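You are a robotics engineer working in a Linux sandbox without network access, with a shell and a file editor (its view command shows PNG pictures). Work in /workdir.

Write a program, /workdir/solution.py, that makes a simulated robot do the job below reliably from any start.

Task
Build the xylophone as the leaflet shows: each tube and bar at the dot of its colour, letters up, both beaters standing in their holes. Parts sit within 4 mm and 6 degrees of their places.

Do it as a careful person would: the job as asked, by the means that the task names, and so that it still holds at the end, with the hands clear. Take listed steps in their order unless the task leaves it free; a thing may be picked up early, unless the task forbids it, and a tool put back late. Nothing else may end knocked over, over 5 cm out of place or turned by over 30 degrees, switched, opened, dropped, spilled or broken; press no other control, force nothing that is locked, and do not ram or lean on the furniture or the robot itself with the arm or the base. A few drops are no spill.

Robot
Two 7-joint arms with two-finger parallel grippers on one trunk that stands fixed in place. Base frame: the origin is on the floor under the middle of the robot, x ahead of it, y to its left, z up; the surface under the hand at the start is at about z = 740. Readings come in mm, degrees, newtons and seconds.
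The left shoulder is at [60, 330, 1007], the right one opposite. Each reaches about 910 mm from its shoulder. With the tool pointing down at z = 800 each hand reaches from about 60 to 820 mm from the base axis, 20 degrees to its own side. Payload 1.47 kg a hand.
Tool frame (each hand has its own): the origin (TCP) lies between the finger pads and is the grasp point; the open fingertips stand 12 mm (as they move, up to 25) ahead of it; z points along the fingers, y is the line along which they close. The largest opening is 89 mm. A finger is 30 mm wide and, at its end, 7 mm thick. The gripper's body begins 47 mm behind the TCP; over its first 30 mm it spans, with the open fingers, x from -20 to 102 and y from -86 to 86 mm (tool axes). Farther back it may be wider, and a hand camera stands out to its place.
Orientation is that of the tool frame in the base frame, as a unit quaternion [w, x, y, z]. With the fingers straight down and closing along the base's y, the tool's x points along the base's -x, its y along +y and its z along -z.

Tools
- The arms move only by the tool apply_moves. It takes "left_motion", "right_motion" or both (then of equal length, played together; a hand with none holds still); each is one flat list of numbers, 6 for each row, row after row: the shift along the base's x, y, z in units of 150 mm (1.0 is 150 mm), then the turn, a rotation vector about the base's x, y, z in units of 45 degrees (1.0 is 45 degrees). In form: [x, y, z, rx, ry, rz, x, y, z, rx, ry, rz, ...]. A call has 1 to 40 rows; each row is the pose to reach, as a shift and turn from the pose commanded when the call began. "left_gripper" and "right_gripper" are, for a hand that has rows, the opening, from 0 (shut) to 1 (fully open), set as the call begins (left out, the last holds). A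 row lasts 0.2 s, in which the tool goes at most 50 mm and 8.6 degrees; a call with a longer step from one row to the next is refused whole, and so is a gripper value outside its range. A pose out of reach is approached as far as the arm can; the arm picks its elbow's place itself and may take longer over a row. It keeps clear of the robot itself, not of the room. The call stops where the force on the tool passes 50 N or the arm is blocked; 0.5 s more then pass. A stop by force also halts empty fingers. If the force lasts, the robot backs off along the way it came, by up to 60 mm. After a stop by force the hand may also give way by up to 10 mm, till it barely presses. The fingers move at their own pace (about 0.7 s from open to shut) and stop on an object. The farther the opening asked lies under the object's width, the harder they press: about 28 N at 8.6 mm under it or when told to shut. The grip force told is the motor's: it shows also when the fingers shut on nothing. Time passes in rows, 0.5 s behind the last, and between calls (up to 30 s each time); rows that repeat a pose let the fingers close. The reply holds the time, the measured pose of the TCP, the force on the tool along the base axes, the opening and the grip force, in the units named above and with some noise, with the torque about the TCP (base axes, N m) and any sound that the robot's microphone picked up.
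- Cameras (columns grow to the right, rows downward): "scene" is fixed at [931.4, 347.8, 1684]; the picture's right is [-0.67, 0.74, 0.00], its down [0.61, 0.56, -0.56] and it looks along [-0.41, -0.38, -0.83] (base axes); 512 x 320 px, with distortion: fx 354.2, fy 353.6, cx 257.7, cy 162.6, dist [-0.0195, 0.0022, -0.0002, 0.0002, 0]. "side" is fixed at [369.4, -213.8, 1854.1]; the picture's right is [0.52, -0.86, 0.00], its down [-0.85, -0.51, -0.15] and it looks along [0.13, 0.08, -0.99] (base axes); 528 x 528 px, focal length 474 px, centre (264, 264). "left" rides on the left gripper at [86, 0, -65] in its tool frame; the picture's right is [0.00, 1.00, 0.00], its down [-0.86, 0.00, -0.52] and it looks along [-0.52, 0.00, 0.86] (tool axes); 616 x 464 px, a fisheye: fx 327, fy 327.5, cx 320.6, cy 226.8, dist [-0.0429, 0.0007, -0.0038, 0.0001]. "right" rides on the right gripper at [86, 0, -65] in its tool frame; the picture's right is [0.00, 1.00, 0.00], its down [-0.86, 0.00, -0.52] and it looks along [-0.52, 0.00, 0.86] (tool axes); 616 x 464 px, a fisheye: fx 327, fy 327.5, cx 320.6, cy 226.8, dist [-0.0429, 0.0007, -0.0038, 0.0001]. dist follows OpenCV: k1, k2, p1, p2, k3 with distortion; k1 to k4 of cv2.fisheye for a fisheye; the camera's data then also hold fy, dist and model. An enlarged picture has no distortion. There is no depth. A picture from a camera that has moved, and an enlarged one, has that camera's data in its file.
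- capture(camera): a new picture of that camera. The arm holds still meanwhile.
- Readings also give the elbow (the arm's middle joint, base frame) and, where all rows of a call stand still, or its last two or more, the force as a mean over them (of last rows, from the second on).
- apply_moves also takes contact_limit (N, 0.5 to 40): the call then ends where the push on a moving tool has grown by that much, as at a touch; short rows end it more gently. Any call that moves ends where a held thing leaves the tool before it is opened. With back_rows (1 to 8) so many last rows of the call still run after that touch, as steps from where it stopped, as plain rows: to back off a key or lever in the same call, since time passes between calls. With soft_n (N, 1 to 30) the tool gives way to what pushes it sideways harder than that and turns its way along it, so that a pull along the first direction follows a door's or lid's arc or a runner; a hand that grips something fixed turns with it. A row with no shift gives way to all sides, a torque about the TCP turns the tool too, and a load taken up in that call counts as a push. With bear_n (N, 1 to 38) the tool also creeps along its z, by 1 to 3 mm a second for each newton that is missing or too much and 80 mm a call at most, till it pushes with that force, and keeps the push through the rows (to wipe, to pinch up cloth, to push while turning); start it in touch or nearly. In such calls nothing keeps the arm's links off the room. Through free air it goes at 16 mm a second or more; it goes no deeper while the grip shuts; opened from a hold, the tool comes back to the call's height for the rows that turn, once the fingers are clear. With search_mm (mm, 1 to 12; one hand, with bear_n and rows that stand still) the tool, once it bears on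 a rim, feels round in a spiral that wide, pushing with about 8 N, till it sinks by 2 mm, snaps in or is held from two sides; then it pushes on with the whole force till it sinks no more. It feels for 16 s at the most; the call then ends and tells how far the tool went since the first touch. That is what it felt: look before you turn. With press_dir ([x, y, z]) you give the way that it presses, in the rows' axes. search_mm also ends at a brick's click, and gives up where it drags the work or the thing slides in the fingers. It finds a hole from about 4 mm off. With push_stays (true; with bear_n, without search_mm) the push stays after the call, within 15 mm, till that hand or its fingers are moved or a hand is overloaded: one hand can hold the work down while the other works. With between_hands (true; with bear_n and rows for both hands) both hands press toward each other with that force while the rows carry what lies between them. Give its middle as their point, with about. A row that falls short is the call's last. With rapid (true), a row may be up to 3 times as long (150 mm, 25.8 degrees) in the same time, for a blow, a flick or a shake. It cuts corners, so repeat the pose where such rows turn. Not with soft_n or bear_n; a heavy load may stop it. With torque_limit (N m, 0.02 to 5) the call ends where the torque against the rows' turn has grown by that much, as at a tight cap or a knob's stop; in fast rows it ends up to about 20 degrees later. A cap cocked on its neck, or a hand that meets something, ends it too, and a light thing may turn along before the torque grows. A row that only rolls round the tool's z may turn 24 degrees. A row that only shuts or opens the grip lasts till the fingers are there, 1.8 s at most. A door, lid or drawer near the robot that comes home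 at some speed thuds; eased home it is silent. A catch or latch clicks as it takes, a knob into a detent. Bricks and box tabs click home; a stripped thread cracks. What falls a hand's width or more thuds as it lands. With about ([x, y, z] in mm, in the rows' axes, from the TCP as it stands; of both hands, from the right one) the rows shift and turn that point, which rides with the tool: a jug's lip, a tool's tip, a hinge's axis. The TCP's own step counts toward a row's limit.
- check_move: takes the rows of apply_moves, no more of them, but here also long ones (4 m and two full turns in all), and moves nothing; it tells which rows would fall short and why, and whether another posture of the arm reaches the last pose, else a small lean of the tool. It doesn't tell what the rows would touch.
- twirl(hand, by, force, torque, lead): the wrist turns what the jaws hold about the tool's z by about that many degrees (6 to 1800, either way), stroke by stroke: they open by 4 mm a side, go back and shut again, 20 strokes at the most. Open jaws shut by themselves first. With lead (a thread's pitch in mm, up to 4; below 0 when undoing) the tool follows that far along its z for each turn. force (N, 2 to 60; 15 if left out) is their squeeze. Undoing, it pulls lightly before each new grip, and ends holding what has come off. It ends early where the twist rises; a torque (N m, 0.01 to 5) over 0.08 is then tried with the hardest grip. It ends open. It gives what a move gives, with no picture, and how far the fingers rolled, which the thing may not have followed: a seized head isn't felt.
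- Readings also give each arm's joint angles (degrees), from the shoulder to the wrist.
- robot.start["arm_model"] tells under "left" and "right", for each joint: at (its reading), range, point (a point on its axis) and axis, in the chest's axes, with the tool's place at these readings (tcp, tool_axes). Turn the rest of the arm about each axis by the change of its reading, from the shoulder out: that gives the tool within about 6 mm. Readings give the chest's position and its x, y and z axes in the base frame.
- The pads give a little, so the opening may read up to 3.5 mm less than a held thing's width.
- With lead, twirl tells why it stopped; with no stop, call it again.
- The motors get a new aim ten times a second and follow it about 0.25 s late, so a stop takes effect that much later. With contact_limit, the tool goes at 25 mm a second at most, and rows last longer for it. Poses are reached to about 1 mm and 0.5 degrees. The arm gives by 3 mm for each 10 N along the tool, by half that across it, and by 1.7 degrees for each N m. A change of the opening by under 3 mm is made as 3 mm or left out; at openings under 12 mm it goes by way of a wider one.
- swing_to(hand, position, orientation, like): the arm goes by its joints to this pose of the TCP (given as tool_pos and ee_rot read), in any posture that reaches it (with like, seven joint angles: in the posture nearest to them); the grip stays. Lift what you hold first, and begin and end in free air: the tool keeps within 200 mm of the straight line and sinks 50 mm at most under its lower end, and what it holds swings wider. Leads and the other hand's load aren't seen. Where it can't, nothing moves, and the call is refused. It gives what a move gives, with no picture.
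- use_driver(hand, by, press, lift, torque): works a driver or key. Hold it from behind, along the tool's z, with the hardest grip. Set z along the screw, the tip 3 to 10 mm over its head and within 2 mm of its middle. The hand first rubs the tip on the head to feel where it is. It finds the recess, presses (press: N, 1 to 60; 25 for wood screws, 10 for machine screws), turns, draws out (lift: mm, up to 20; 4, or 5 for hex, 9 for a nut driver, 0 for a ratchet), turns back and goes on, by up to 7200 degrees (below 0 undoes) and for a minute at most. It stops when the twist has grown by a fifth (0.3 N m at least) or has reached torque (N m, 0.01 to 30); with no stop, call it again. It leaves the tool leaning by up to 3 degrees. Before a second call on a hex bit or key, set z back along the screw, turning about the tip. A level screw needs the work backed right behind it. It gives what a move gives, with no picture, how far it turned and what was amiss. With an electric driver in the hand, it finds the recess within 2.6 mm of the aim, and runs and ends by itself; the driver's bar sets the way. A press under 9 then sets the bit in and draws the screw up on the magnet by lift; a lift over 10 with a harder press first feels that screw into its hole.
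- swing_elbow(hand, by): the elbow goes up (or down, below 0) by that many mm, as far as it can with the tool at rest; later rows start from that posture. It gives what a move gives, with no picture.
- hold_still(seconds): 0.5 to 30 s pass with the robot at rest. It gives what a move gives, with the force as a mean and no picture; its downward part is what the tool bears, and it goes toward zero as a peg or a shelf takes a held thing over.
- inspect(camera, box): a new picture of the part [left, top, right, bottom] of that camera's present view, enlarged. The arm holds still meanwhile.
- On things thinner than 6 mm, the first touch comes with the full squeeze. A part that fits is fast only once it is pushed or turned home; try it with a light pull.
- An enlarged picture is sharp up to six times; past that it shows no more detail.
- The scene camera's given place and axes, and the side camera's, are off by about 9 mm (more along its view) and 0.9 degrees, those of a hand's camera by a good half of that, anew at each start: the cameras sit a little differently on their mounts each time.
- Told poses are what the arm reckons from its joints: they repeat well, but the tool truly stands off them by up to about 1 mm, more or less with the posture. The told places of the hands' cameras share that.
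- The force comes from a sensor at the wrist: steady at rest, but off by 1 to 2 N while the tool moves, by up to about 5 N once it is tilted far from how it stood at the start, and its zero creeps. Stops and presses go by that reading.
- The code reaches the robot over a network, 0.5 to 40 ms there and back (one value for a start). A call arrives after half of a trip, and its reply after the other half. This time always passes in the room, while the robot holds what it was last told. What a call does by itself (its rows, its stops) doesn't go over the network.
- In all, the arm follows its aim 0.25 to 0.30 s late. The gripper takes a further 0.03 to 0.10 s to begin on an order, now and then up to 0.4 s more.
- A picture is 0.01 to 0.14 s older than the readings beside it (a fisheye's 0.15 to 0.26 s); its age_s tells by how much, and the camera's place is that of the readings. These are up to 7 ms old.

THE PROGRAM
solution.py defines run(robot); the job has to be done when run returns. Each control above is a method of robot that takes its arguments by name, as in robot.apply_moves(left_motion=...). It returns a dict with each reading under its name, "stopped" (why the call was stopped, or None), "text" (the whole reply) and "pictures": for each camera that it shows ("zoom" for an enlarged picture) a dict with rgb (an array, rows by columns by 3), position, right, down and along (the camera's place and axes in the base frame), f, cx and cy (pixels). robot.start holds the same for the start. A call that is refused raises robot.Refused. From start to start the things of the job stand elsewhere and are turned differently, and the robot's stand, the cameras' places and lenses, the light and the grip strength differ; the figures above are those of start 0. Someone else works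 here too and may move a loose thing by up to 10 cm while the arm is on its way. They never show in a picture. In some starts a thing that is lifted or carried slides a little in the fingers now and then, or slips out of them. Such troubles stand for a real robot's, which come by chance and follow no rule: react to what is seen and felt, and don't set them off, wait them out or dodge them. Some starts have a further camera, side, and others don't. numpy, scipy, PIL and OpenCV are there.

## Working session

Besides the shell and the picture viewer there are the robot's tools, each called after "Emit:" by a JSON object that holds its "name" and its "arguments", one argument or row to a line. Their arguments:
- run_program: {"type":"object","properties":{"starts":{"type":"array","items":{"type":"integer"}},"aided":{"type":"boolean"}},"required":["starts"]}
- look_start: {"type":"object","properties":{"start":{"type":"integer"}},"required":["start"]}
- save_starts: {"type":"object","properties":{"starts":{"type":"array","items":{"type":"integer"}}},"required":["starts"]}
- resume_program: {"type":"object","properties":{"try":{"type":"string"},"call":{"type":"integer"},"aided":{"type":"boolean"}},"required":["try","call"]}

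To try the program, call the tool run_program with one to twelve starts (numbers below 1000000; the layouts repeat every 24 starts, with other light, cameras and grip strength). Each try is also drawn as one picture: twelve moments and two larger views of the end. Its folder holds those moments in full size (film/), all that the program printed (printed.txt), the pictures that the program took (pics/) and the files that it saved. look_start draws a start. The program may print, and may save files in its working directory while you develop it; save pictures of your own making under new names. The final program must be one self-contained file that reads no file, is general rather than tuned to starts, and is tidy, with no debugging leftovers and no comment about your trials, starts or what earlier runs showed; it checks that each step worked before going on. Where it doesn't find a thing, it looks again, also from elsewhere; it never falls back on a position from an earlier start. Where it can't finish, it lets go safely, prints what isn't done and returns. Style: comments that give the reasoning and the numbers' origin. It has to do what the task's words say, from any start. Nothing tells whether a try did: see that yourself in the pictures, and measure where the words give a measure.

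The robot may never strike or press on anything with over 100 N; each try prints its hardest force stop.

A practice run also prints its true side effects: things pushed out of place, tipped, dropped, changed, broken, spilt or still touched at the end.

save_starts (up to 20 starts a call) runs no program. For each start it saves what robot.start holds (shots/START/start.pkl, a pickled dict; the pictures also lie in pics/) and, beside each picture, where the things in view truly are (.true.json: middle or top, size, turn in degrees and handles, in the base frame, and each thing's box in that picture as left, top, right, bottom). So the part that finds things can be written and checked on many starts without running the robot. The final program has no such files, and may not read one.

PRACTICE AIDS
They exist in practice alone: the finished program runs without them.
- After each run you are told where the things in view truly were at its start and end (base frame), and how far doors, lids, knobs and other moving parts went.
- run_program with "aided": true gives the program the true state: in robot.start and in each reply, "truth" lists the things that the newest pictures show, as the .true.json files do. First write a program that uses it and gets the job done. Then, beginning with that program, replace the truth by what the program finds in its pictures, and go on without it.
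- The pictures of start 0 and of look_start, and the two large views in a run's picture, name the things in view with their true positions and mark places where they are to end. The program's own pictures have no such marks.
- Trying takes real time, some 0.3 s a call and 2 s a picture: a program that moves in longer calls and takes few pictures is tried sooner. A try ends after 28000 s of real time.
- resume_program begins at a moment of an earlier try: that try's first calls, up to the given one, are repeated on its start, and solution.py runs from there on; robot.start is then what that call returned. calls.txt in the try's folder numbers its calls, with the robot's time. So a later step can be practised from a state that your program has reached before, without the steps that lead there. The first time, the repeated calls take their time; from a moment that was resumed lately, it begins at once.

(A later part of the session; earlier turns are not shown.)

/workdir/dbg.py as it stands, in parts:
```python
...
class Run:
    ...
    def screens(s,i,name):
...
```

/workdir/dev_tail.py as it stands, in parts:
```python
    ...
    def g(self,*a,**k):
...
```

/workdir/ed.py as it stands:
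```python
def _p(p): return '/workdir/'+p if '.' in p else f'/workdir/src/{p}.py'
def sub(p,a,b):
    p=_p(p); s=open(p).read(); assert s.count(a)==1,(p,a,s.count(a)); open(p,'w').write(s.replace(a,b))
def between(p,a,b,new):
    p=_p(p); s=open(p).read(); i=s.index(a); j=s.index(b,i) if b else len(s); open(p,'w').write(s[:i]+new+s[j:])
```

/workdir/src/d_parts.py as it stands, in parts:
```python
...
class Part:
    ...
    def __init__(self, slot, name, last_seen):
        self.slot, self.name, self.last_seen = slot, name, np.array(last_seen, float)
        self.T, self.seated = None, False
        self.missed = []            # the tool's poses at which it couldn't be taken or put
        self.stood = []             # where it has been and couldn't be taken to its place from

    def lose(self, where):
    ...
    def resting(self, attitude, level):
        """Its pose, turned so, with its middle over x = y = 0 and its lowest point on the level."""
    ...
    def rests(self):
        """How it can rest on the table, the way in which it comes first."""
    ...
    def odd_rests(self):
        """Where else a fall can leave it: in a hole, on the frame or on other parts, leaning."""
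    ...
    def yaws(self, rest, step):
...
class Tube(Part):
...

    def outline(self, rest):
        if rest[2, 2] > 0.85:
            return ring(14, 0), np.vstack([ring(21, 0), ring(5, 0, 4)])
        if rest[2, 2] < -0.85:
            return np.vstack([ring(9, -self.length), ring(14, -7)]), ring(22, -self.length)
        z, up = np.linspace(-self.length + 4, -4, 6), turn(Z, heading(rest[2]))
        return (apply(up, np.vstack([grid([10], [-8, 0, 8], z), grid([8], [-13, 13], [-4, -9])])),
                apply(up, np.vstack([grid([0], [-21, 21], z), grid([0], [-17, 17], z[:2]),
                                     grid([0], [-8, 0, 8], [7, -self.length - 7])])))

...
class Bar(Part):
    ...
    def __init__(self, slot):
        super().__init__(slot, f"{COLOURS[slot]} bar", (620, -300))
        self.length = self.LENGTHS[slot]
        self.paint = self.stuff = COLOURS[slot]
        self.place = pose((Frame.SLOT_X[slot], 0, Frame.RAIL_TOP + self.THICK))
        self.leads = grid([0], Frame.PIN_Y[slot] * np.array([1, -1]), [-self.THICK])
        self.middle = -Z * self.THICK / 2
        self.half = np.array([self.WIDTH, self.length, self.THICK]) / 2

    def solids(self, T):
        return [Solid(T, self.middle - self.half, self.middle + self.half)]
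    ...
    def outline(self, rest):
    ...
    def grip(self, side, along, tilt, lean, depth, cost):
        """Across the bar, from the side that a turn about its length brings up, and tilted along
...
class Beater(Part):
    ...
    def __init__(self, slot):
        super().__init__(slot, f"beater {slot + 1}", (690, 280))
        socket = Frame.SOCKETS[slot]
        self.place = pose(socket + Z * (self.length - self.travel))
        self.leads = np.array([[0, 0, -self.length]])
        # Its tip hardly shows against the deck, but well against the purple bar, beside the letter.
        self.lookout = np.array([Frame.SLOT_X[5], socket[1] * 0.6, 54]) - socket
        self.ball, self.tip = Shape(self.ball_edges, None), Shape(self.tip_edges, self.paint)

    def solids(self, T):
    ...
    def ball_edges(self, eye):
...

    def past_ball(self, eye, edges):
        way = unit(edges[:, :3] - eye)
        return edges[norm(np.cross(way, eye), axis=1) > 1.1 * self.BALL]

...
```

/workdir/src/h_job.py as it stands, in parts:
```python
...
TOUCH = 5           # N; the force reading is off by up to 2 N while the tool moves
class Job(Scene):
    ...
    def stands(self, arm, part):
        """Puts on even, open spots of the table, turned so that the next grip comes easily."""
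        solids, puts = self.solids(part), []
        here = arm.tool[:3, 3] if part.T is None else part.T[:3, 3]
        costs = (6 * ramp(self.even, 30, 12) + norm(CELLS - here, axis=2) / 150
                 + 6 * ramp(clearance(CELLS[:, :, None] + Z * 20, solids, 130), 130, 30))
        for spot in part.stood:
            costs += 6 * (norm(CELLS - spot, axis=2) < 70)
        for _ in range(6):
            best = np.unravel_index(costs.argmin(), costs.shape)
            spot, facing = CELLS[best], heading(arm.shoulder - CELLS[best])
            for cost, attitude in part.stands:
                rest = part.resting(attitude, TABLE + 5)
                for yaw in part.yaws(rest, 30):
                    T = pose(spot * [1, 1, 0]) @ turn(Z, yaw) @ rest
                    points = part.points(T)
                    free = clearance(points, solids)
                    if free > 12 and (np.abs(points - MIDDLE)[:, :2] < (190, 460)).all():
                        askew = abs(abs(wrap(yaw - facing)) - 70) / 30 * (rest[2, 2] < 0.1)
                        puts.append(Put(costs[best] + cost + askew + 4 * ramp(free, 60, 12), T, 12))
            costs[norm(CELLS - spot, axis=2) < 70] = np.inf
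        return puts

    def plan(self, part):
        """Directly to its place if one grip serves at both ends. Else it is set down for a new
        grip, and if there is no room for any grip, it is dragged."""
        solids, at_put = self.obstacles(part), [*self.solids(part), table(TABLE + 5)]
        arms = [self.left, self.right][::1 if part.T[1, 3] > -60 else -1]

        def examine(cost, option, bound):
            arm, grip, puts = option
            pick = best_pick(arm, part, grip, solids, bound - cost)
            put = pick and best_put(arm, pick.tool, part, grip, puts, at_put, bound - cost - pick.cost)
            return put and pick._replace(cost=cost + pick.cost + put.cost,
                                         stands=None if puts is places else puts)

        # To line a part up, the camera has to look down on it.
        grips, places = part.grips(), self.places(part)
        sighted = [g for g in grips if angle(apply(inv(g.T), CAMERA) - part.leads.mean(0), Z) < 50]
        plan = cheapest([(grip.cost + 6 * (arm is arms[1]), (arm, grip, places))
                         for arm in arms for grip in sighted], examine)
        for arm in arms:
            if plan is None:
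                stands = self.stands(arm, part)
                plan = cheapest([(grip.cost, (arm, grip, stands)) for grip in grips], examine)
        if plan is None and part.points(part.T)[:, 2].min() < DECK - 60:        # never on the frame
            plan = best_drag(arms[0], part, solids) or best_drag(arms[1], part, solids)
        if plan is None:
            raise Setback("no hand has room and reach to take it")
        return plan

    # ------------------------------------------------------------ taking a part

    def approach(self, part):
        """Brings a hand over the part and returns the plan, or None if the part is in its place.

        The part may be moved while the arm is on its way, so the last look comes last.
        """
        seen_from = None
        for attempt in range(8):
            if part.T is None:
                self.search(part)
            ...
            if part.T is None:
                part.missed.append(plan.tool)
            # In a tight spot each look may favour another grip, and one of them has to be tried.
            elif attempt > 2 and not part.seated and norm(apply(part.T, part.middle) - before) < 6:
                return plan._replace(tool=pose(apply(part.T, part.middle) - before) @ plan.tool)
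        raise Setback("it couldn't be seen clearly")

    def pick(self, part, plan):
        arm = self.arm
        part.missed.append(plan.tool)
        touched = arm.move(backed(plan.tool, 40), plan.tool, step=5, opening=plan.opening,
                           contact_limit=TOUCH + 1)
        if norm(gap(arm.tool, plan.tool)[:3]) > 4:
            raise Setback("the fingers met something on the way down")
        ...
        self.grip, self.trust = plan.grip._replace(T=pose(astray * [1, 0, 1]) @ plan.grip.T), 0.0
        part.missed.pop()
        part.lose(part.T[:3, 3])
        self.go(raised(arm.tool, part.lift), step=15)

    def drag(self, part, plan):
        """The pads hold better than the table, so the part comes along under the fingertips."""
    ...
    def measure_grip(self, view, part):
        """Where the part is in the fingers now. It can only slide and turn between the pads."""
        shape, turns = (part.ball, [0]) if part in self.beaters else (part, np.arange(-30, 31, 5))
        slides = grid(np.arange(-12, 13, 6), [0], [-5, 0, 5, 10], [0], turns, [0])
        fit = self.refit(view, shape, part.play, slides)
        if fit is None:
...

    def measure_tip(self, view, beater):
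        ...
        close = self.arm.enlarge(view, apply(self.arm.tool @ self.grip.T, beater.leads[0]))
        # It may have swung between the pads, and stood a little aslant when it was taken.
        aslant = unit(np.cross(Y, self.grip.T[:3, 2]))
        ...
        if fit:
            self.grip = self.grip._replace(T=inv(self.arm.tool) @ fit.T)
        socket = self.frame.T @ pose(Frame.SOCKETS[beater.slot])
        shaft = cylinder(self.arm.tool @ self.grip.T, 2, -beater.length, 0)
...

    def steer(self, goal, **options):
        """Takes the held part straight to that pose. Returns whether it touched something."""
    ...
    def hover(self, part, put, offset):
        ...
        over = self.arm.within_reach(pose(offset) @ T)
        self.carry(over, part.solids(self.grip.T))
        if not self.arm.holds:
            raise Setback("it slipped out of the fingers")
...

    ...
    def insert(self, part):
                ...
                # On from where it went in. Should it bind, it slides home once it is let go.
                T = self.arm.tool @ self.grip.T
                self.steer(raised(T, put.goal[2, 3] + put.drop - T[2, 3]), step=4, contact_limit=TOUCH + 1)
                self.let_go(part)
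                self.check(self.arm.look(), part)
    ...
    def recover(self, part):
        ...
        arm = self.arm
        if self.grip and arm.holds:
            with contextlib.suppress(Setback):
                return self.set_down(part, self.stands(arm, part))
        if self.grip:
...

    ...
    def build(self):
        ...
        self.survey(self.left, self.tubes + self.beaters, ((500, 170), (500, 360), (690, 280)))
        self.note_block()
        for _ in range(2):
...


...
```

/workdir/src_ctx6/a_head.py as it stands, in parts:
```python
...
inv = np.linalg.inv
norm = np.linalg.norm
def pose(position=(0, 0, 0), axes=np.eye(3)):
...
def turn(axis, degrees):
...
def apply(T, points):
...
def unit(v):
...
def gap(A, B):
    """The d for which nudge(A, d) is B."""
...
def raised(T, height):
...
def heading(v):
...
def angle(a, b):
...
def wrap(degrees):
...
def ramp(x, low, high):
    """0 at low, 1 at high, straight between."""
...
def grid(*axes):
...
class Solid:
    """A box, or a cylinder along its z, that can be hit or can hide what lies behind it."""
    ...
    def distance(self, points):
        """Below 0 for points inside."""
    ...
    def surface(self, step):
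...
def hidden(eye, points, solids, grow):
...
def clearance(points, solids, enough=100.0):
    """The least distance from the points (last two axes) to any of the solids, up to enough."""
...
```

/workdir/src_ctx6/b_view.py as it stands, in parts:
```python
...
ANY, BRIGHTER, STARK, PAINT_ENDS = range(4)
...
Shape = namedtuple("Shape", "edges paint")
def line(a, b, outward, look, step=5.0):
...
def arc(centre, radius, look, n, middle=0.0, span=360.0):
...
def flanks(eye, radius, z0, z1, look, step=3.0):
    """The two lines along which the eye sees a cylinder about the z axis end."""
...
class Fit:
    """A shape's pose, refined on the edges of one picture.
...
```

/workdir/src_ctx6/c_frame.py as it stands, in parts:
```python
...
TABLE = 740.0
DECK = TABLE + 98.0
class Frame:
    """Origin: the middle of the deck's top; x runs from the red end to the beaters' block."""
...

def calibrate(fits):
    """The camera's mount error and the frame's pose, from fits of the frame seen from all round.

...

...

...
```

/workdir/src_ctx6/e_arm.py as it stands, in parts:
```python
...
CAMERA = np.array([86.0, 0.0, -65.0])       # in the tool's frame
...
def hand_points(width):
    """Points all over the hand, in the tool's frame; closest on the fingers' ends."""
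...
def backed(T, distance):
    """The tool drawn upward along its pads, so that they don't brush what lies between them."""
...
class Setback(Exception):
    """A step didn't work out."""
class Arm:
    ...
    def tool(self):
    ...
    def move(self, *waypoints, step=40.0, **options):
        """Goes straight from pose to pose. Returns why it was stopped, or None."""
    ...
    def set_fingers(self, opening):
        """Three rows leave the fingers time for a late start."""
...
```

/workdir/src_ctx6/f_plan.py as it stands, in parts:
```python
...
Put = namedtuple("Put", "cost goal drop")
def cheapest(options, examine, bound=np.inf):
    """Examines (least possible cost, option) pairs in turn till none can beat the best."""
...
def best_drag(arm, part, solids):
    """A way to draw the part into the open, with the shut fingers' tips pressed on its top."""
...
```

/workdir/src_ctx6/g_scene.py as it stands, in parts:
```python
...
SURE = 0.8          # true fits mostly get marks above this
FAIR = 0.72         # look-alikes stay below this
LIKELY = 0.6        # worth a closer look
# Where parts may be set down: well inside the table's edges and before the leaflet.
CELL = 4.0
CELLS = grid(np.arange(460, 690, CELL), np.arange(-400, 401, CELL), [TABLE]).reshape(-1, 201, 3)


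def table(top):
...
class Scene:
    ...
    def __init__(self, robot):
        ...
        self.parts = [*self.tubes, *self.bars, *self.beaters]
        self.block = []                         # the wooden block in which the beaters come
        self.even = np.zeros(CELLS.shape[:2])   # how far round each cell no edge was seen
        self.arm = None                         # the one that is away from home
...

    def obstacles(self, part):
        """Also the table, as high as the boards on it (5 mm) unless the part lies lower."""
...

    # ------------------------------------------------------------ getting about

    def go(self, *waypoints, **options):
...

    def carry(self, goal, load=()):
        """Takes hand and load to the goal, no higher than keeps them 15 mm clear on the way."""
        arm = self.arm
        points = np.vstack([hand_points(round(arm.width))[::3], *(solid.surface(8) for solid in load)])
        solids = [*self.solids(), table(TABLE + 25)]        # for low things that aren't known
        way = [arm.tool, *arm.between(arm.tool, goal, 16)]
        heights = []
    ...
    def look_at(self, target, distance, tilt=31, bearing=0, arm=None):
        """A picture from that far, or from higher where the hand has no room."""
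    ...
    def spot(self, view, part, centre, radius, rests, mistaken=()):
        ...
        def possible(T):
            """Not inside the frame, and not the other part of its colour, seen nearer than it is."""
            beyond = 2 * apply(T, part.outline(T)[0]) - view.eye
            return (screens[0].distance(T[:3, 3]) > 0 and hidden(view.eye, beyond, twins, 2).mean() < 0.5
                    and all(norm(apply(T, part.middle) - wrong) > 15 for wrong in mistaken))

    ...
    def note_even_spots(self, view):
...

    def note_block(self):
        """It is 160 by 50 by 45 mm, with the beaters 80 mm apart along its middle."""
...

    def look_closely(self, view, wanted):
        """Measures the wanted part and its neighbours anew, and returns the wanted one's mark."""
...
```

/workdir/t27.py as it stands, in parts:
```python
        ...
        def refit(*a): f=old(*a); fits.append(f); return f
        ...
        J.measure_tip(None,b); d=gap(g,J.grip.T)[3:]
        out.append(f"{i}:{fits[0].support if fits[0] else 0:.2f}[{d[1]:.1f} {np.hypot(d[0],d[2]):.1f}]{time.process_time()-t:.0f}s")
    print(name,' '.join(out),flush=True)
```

View /workdir/v/a.png

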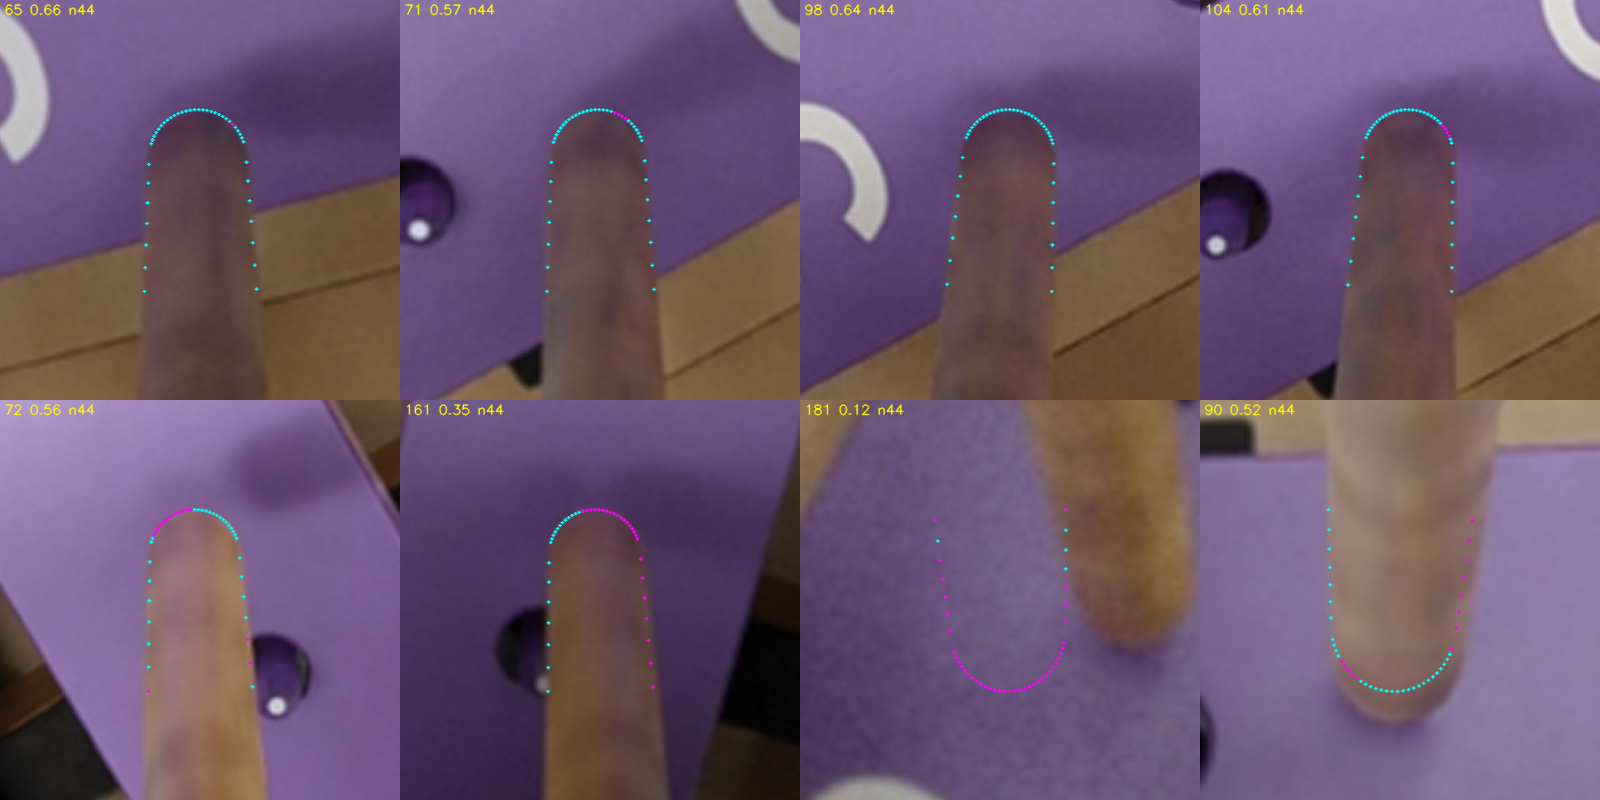

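```bash
cd /workdir && export OMP_NUM_THREADS=1 && cat > e1.py <<'EOF'
from ed import *
between('h_job','''        # It may have swung between the pads, and stood a little aslant''','''        socket = self.frame.T @ pose(Frame.SOCKETS''','''        # It may have stood a little aslant when it was taken, and swung between the pads since.
        aslant = unit(np.cross(Y, self.grip.T[:3, 2]))
        for shape, swing, turns in ((beater.shaft, 0.05, np.outer(np.arange(-6, 6.1, 1), aslant)),
                                    (beater.tip, 2, np.outer(np.arange(-24, 24.1, 1.5), Y))):
            fit = self.refit(close, shape, [0.01, 0.01, 0.01, 1, swing, 1], np.hstack([0 * turns, turns]))
            if fit:
                self.grip = self.grip._replace(T=inv(self.arm.tool) @ fit.T)
''')
sub('d_parts','''        self.ball, self.tip = Shape(self.ball_edges, None), Shape(self.tip_edges, self.paint)
''','''        self.ball, self.shaft = Shape(self.ball_edges, None), Shape(self.shaft_edges, None)
        self.tip = Shape(self.tip_edges, self.paint)
''')
between('d_parts','''    def past_ball(self''','''    def outline(self, rest):
        level''','''    def shaft_edges(self, eye, top=-BALL):
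        edges = flanks(eye, self.SHAFT, -self.length, top, ANY, 6)
        return edges[norm(np.cross(unit(edges[:, :3] - eye), eye), axis=1) > 1.1 * self.BALL]

    def tip_edges(self, eye):
        end = arc(-Z * self.length, self.SHAFT, PAINT_ENDS, 30, heading(eye), 150)
        end[:, 8] = -1
        lower = self.shaft_edges(eye, -130)
        return np.vstack([end, lower]) if len(lower) else lower        # or the ball hides it

    def edges(self, eye):
        return np.vstack([self.ball_edges(eye), self.shaft_edges(eye)])

''')
EOF
python3 e1.py; sed -i 's/out.append(f"{i}:{fits\[0\].support if fits\[0\] else 0:.2f}/out.append(f"{i}:{fits[0].support if fits[0] else 0:.2f},{fits[1].support if fits[1] else 0:.2f}/' t27.py;  (python3 t27.py 018_start44 018_start58 018_start42 016_start24 016_start45 > o1.txt &  python3 t27.py 018_start62 018_start61 018_start71 016_start30 017_start59 > o2.txt; wait); cat o1.txt o2.txt
```

```text
018_start44 66:0.57,0.71[-0.0 0.4]1s 68:0.82,0.99[-0.1 0.0]0s 74:0.57,1.00[11.3 1.9]0s 76:0.00,0.00[0.0 0.0]1s 78:0.57,0.89[10.6 1.9]1s 80:0.00,0.00[0.0 0.0]1s 82:0.57,0.79[9.5 2.0]1s 84:0.00,0.00[0.0 0.0]1s
018_start58 85:0.81,0.74[-1.0 6.5]0s 87:0.72,0.59[-13.5 6.0]0s 98:0.00,0.75[-4.3 0.1]0s 100:0.00,0.94[-0.2 0.1]0s 106:0.67,0.69[12.4 3.1]1s 108:0.00,0.00[0.0 0.0]1s 114:0.79,0.00[0.0 0.6]1s 116:0.82,0.67[-0.3 0.7]0s
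018_start42 66:0.86,0.72[-0.3 0.1]0s 68:0.86,0.93[0.0 0.0]0s 72:0.00,0.58[-0.1 0.2]1s 74:0.00,0.89[0.0 0.2]0s
016_start24 65:0.84,0.64[-1.6 0.2]0s 67:0.59,0.94[0.2 0.0]0s 71:0.91,0.57[-0.1 0.4]1s 73:0.74,0.96[-0.0 0.0]0s
016_start45 161:0.76,0.00[0.0 0.3]1s 163:0.82,0.80[-1.2 0.3]0s 167:0.73,0.00[0.0 3.2]1s 169:0.76,0.00[-0.0 3.0]1s 171:0.81,0.68[6.7 1.5]1s 173:0.64,0.60[-2.7 2.9]1s 175:0.74,0.62[-2.9 3.0]1s 177:0.00,0.00[0.0 0.0]1s
018_start62 144:0.00,0.00[0.0 0.0]1s 146:0.00,0.00[0.0 0.0]1s 175:0.72,0.91[-6.2 0.8]1s 177:0.89,0.98[0.0 0.0]0s 181:0.56,0.84[-0.9 2.2]0s 183:0.00,0.00[0.0 0.0]1s 185:0.60,0.72[-1.8 2.1]1s 187:0.65,0.56[-1.8 2.2]1s
018_start61 73:0.87,0.62[-1.1 0.8]0s 75:0.78,0.87[-0.0 0.0]0s 79:0.79,0.00[0.0 0.5]1s 81:0.76,0.95[-0.4 0.3]0s
018_start71 98:0.86,0.64[-0.5 0.0]1s 100:0.80,0.99[-0.0 0.1]0s 104:0.84,0.61[0.1 0.1]0s 106:0.71,0.95[-0.0 0.1]0s
016_start30 90:0.57,0.66[-0.5 0.1]1s 92:0.64,0.71[-0.5 0.1]1s 94:0.00,0.83[-0.4 0.1]0s 96:0.62,0.62[-0.1 0.1]1s 100:0.93,0.67[1.1 0.3]0s 102:0.69,0.70[-0.9 0.1]1s
017_start59 88:0.91,0.65[-0.6 0.2]0s 90:0.81,0.98[-0.7 0.4]0s 94:0.58,0.77[0.8 0.3]1s 96:0.63,0.98[0.1 0.1]0s
```

```bash
cd /workdir && awk '/INSTALL orange bar/{f=1} f' runs/018_start71/log.txt | grep "SPOT\| close\|SETB\|INSTALL" | head -30 | cut -c1-100; awk '/INSTALL blue tube/{f=1} f' runs/018_start62/log.txt | grep "SPOT\| close\|SETB\|INSTALL" | head -50 | cut -c1-60 | paste - - 
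```

```text
INSTALL orange bar call 231 cpu 96
 close v52 0.99 [830 -303 765] 
SETBACK #240 the arm doesn't reach there
SETBACK #241 the right arm was stopped: stopped in row 5 (right hand): the held thing left the tool
 SPOT v55 orange bar 0.69 [534 220 886] 
 close v56 0.75 [577 106 868] 
 close v57 0.78 [591 73 876] 
 close v58 0.32 False 
 SPOT v59 orange bar 0.71 [370 -162 780] 
 close v60 0.61 [403 -287 795] 
 SPOT v59 orange bar 0.67 [416 -97 863] 
 close v61 0.5 False 
 SPOT v62 orange bar 0.77 [441 198 836] 
 close v63 0.58 False 
 SPOT v62 orange bar 0.67 [449 155 902] 
 close v64 0.79 [569 116 907] 
 close v65 0.76 [589 66 776] 
SETBACK #295 no hand has room and reach to take it
SETBACK #301 no hand has room and reach to take it
SETBACK #305 no hand has room and reach to take it
INSTALL yellow bar call 307 cpu 394
 close v68 0.88 [522 -349 767] 
SETBACK #315 the right arm was stopped: stopped in row 4 (right hand): the held thing left the tool
 SPOT v70 yellow bar 1.0 [527 -350 767] 
 close v71 0.95 [526 -350 767] 
 close v72 0.97 [526 -350 767] 
INSTALL green bar call 347 cpu 401
 close v76 0.96 [696 -361 766] 
SETBACK #355 the right arm was stopped: stopped in row 8 (right hand): the held thing left the tool
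 SPOT v78 green bar 1.0 [691 -291 763] 
INSTALL blue tube call 213 cpu 455	 close v49 0.91 [493 453 792] 
SETBACK #220 the left arm was stopped: stopped in row 4 (lef	 SPOT v51 blue tube 0.64 [615 664 872] 
 close v52 0.65 [641 585 889] 	 SPOT v51 blue tube 0.62 [620 576 860] 
 close v53 0.48 False 	 SPOT v54 blue tube 0.59 [608 539 902] 
 SPOT v55 blue tube 0.62 [686 539 901] 	 close v56 0.6 False 
 SPOT v55 blue tube 0.61 [699 571 757] 	 close v57 0.61 [702 570 756] 
 SPOT v58 blue tube 0.25 [685 435 880] 	 SPOT v59 blue tube 0.61 [687 427 883] 
 close v60 0.58 False 	 SPOT v59 blue tube 0.54 [936 -17 801] 
 SPOT v61 blue tube 0.28 [555 -184 880] 	 SPOT v62 blue tube 0.21 [606 -203 858] 
 SPOT v63 blue tube 0.18 [555 -239 908] 	 SPOT v64 blue tube 0.05 [632 -170 880] 
 SPOT v65 blue tube 0.19 [557 -233 858] 	 SPOT v66 blue tube 0.19 [604 -330 851] 
SETBACK #280 it wasn't found	 SPOT v68 blue tube 0.66 [660 555 796] 
 close v69 0.73 [704 569 788] 	 close v70 0.58 False 
 SPOT v71 blue tube 0.6 [748 560 901] 	 SPOT v72 blue tube 0.65 [666 601 774] 
 close v73 0.73 [751 571 753] 	 close v74 0.61 [783 566 798] 
 close v75 0.6 [649 564 763] 	 close v76 0.44 False 
 SPOT v77 blue tube 0.62 [660 572 860] 	 close v78 0.62 [665 608 862] 
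 SPOT v77 blue tube 0.6 [675 559 886] 	 close v79 0.62 [664 610 890] 
 SPOT v80 blue tube 0.69 [681 557 866] 	 close v81 0.64 [665 597 858] 
 SPOT v80 blue tube 0.67 [710 549 791] 	 close v82 0.67 [654 566 792] 
 SPOT v83 blue tube 0.65 [644 502 906] 	 close v84 0.61 [642 529 894] 
 SPOT v83 blue tube 0.63 [701 567 760] 	 close v85 0.69 [747 571 757] 
 SPOT v86 blue tube 0.64 [687 435 875] 	 close v87 0.6 False 
 SPOT v86 blue tube 0.61 [965 -44 759] 	 close v88 0.5 False 
 SPOT v89 blue tube 0.3 [653 398 930] 	 SPOT v90 blue tube 0.25 [613 -183 880] 
```

```bash
cd /workdir && export OMP_NUM_THREADS=1 && cat > e1.py <<'EOF'
from ed import *
# --- board
sub('c_frame','''def calibrate(fits):''','''class Board:
    """The tubes and beaters come on it. Origin: on the table, between the beaters' holes."""

    paint = "wood"
    FRONT, HALF_WIDTH, THICK = -245.0, 80.0, 15.0
    BLOCK = np.array([25.0, HALF_WIDTH, 45.0])      # holds the beaters, 80 mm apart

    def solids(self, T):
        return [Solid(T, self.BLOCK * [-1, -1, 0], self.BLOCK),
                Solid(T, (self.FRONT, -self.HALF_WIDTH, 0), (0, self.HALF_WIDTH, self.THICK))]

    def edges(self, eye):
        a, b = self.FRONT, self.HALF_WIDTH
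        edges = []
        for out, start, end in ((Y, (a, b), (-40, b)), (-Y, (a, -b), (-40, -b)), (-X, (a, -b), (a, b))):
            z = self.THICK * ((eye - (*start, 0)) @ out < 0)        # the outline, of top or wall
            edges.append(line((*start, z), (*end, z), out, PAINT_ENDS))
        return np.vstack(edges)


def calibrate(fits):''')
between('g_scene','''    def note_block(self):''','''    def look_closely(self''','''    def note_board(self):
        """The beaters tell roughly where their board is, and its outline tells the rest."""
        if all(beater.T is not None for beater in self.beaters):
            a, b = sorted((beater.T[:2, 3] for beater in self.beaters), key=lambda point: -point[1])
            if abs(norm(b - a) - 80) < 15:
                guess = pose((*(a + b) / 2, TABLE)) @ turn(Z, heading(b - a) + 90)
                view = self.look_at(apply(guess, X * Board.FRONT / 2), 300)
                fit = Fit(view, Board(), guess, [3, 3, 0.1, 0.1, 0.1, 3], 15, self.solids())
                self.block, self.board = ([solid] for solid in Board().solids(fit.T))

    def confirm(self, part):
        """A look-alike doesn't stay where it is when it is seen nearer and from other sides."""
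        for bearing in (0, 50, -50):
            before = apply(part.T, part.middle)
            mark = self.look_closely(self.look_at(before, 220, 40, bearing), part)
            if mark <= LIKELY:
                return False
            if mark > SURE + 0.05 or mark > FAIR and norm(apply(part.T, part.middle) - before) < 12:
                return True
        return False

    def search(self, part):
        """Looks for the part all over the table, beginning where it was last."""
        mistaken = []
        spots = sorted(grid([500, 700], [-380, -190, 0, 190, 380]), key=lambda s: norm(s - part.last_seen))
        for x, y in [part.last_seen, *spots, *(spot + (90, 60) for spot in spots[:4])]:
            view = self.look_at((x, y, TABLE), 370)
            self.note_even_spots(view)
            for _ in range(2):
                mark, part.T = self.spot(view, part, view.eye, 250, part.rests() + part.odd_rests(), mistaken)
                if mark < LIKELY:
                    break
                mistaken.append(apply(part.T, part.middle))
                if self.confirm(part):
                    return
            part.T = None
        raise Setback("it wasn't found")

''')
sub('g_scene','''        self.block = []                         # the wooden block in which the beaters come
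''','''        self.block, self.board = [], []         # in which the beaters come, and the tubes
''')
between('g_scene','''    def obstacles(self, part):''','''    # ------------------------------------------------------------ getting about''','''    def obstacles(self, part, level=TABLE + 5):
        """Also what is low: the tubes' board, and the table as high as the other boards on it."""
        return [*self.solids(part), *self.board, table(np.clip(level, TABLE, TABLE + 5))]

''')
sub('g_scene','''            """Not inside the frame, and not the other part of its colour, seen nearer than it is."""
            beyond = 2 * apply(T, part.outline(T)[0]) - view.eye
            return (screens[0].distance(T[:3, 3]) > 0 and hidden(view.eye, beyond, twins, 2).mean() < 0.5
''','''            """Not inside the frame, in mid-air or off the table, and not the other part of its
            colour, seen nearer than it is."""
            beyond, points = 2 * apply(T, part.outline(T)[0]) - view.eye, part.points(T)
            return (screens[0].distance(T[:3, 3]) > 0 and clearance(points, [*screens, table(TABLE + 20)]) < 25
                    and points[:, 0].mean() > 410 and hidden(view.eye, beyond, twins, 2).mean() < 0.5
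''')
sub('g_scene','''CELLS = grid(np.arange(460, 690, CELL), np.arange(-400, 401, CELL), [TABLE]).reshape(-1, 201, 3)
''','''CELLS = grid(np.arange(440, 841, CELL), np.arange(-400, 521, CELL), [TABLE]).reshape(101, -1, 3)
''')
sub('g_scene','''# Where parts may be set down: well inside the table's edges and before the leaflet.
''','''# Where parts may be set down: 50 mm inside the table's near and right edges, before the leaflet.
ROOM = Solid(np.eye(4), (495, -320, 0), (820, 500, 2000))
''')
sub('g_scene','''    def carry(self, goal, load=()):
        """Takes hand and load to the goal, no higher than keeps them 15 mm clear on the way."""
        arm = self.arm
        points = np.vstack([hand_points(round(arm.width))[::3], *(solid.surface(8) for solid in load)])
        solids = [*self.solids(), table(TABLE + 25)]        # for low things that aren't known
''','''    def carry(self, goal, load=(), droop=0.0):
        """Takes hand and load to the goal, no higher than keeps them 15 mm clear on the way.

        The frame is easily pushed, so it is cleared even if the load hangs lower by the droop.
        """
        arm = self.arm
        points = np.vstack([hand_points(round(arm.width))[::3], *(solid.surface(8) for solid in load)])
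        solids = [*self.solids(), table(TABLE + 25)]        # for low things that aren't known
        if droop > 15:
            solids.append(self.frame.solids(raised(self.frame.T, Frame.PIN_TOP + droop - 15))[0])
''')
sub('h_job','self.note_block()','self.note_board()')
between('h_job','''        costs = (6 * ramp(self.even, 30, 12)''','''        return puts
''','''        costs = (6 * ramp(self.even, 30, 12) + norm(CELLS - here, axis=2) / 150
                 + 6 * ramp(clearance(CELLS[:, :, None] + Z * 20, solids, 130), 130, 30))
        costs[(ROOM.distance(CELLS) > -20) | (CELLS[..., 0] > 700)] = np.inf        # or hard to reach
        for spot in part.stood:
            costs += 6 * (norm(CELLS - spot, axis=2) < 70)
        for _ in range(6):
            best = np.unravel_index(costs.argmin(), costs.shape)
            spot, facing = CELLS[best], heading(arm.shoulder - CELLS[best])
            for cost, attitude in part.stands:
                rest = part.resting(attitude, TABLE + 5)
                for yaw in part.yaws(rest, 30):
                    T = pose(spot * [1, 1, 0]) @ turn(Z, yaw) @ rest
                    points = part.points(T)
                    free = clearance(points, solids)
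                    if free > 12 and ROOM.distance(points).max() < 0:
                        askew = abs(abs(wrap(yaw - facing)) - 70) / 30 * (rest[2, 2] < 0.1)
                        cells = ((points - CELLS[0, 0])[:, :2] / CELL).astype(int)
                        rough = 6 * ramp(self.even[tuple(cells.T)], 12, 0).mean()
                        puts.append(Put(costs[best] + cost + askew + rough + 4 * ramp(free, 60, 12), T, 14))
            costs[norm(CELLS - spot, axis=2) < 70] = np.inf
''')
sub('h_job','''        solids, at_put = self.obstacles(part), [*self.solids(part), table(TABLE + 5)]
''','''        lowest = part.points(part.T)[:, 2].min()
        solids, at_put = self.obstacles(part, lowest), self.obstacles(part)
''')
between('h_job','''        # To line a part up, the camera has to look down on it.''','''    # ------------------------------------------------------------ taking a part''','''        def directly():
            # To line a part up, the camera has to look down on it.
            sighted = [g for g in grips if angle(apply(inv(g.T), CAMERA) - part.leads.mean(0), Z) < 50]
            return cheapest([(grip.cost + 6 * (arm is arms[1]), (arm, grip, places))
                             for arm in arms for grip in sighted], examine)

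        def by_a_stand(arm):
            stands = self.stands(arm, part)
            return cheapest([(grip.cost, (arm, grip, stands)) for grip in grips], examine)

        def by_a_drag():
            on_table = lowest < DECK - 60
            return on_table and (best_drag(arms[0], part, solids) or best_drag(arms[1], part, solids))

        grips, places = part.grips(), self.places(part)
        # Something unknown may be in the fingers' way, so every fourth try is a drag.
        plan = (part.fumbles % 4 == 3 and by_a_drag() or directly() or by_a_stand(arms[0])
                or by_a_stand(arms[1]) or by_a_drag())
        if not plan:
            part.lose(part.T[:3, 3])
            raise Setback("no hand has room and reach to take it")
        return plan

''')
sub('h_job','''        part.missed.append(plan.tool)
        touched = arm.move(backed(plan.tool, 40), plan.tool, step=5, opening=plan.opening,
                           contact_limit=TOUCH + 1)
        if norm(gap(arm.tool, plan.tool)[:3]) > 4:
''','''        part.missed.append(plan.tool)
        part.fumbles += 1
        # A lying beater is thin, and a picture tells its height badly; so the table is felt for.
        feel = 12 * (part in self.beaters and part.T[2, 2] < 0.5)
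        touched = arm.move(backed(plan.tool, 40), backed(plan.tool, -feel), step=5, opening=plan.opening,
                           contact_limit=TOUCH + 1)
        if norm(gap(arm.tool, plan.tool)[:3]) > 4 and arm.tool[2, 3] > plan.tool[2, 3] - 4 + feel * 0.7:
''')
sub('h_job','''        part.missed.pop()
''','''        part.missed.pop()
        part.fumbles = 0
''')
sub('h_job','''        arm = self.arm
        arm.set_fingers(0)
        self.go(backed(plan.tool, 14))
''','''        arm = self.arm
        part.fumbles = 0
        arm.set_fingers(0)
        self.go(backed(plan.tool, 14))
''')
sub('d_parts','''        self.stood = []   ''','''        self.fumbles = 0            # how often in a row it couldn't be taken
        self.stood = []   ''')
sub('h_job','''        self.carry(over, part.solids(self.grip.T))
''','''        # Till it has been seen in the fingers, it may have swung down between the pads.
        points = part.points(self.grip.T)
        droop = norm(points, axis=1).max() + (points @ over[2, :3]).min()
        self.carry(over, part.solids(self.grip.T), 0 if self.trust else droop)
''')
sub('h_job','''                T = self.arm.tool @ self.grip.T
                self.steer(raised(T, put.goal[2, 3] + put.drop - T[2, 3]), step=4, contact_limit=TOUCH + 1)
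''','''                # A beater's tip may have passed beside the frame, so the hole's bottom is felt for.
                T, feel = self.arm.tool @ self.grip.T, 10 * (part in self.beaters and put.drop == 0)
                down = raised(T, put.goal[2, 3] + put.drop - feel - T[2, 3])
                if not self.steer(down, step=4, contact_limit=TOUCH + 1) and feel:
                    raise Setback("its tip has missed the frame")
''')
sub('h_job','''        if self.grip and arm.holds:
            with''','''        if self.grip and arm.holds:
            self.trust = 0.0
            with''')
sub('h_job','''(part, np.arange(-30, 31, 5))
        slides = grid(np.arange(-12, 13, 6), [0], [-5, 0, 5, 10], [0], turns, [0])
''','''(part, np.arange(-90, 91, 5))
        slides = grid(np.arange(-12, 13, 6), [0], [-5, 0, 5, 10], [0], turns, [0])
        slides = slides[(np.abs(slides[:, 4]) <= 30) | (np.abs(slides[:, 0]) < 7) & (slides[:, 2] == 0)]
''')
sub('d_parts','''        self.half = np.array([self.WIDTH, self.length, self.THICK]) / 2
''','''        self.half = np.array([self.WIDTH, self.length, self.THICK]) / 2
        self.lookout = Z * self.length / 2      # clear of the pins even if it has swung down
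''')
EOF
python3 e1.py && grep -n "nudge(self.grip.T, slide)" src/h_job.py && grep -n "obstacles(" src/*.py t*.py | cut -c1-140
```

```text
168:                other = max(other, fit(nudge(self.grip.T, slide)), key=lambda f: f.support)
src/g_scene.py:39:    def obstacles(self, part, level=TABLE + 5):
src/h_job.py:54:        solids, at_put = self.obstacles(part, lowest), self.obstacles(part)
src/h_job.py:215:        put = best_put(self.arm, self.arm.tool, part, self.grip, puts, self.obstacles(part))
t10.py:42:            put=best_put(arm,pl.tool,p,pl.grip,pl.stands,J.obstacles(p)); p.T=settle(p,put.goal) if put else T0; p.stood.append(ap
t12.py:10:            put=best_put(arm,pl.tool,p,pl.grip,pl.stands,J.obstacles(p)); p.T=settle(p,put.goal) if put else T0; p.stood.append(ap
t13.py:12:            put=best_put(arm,pl.tool,p,pl.grip,pl.stands,J.obstacles(p)); p.T=settle(p,put.goal) if put else T0; p.stood.append(ap
t19.py:6:        pl=J.plan(p); a=pl.arm; put=best_put(a,pl.tool,p,pl.grip,J.places(p),J.obstacles(p)); T=put.goal@inv(pl.grip.T)
t19.py:11:            pk=best_pick(a,p,g,J.obstacles(p),99); pt=pk and best_put(a,pk.tool,p,g,J.places(p),J.obstacles(p)); out.append(pt and
```

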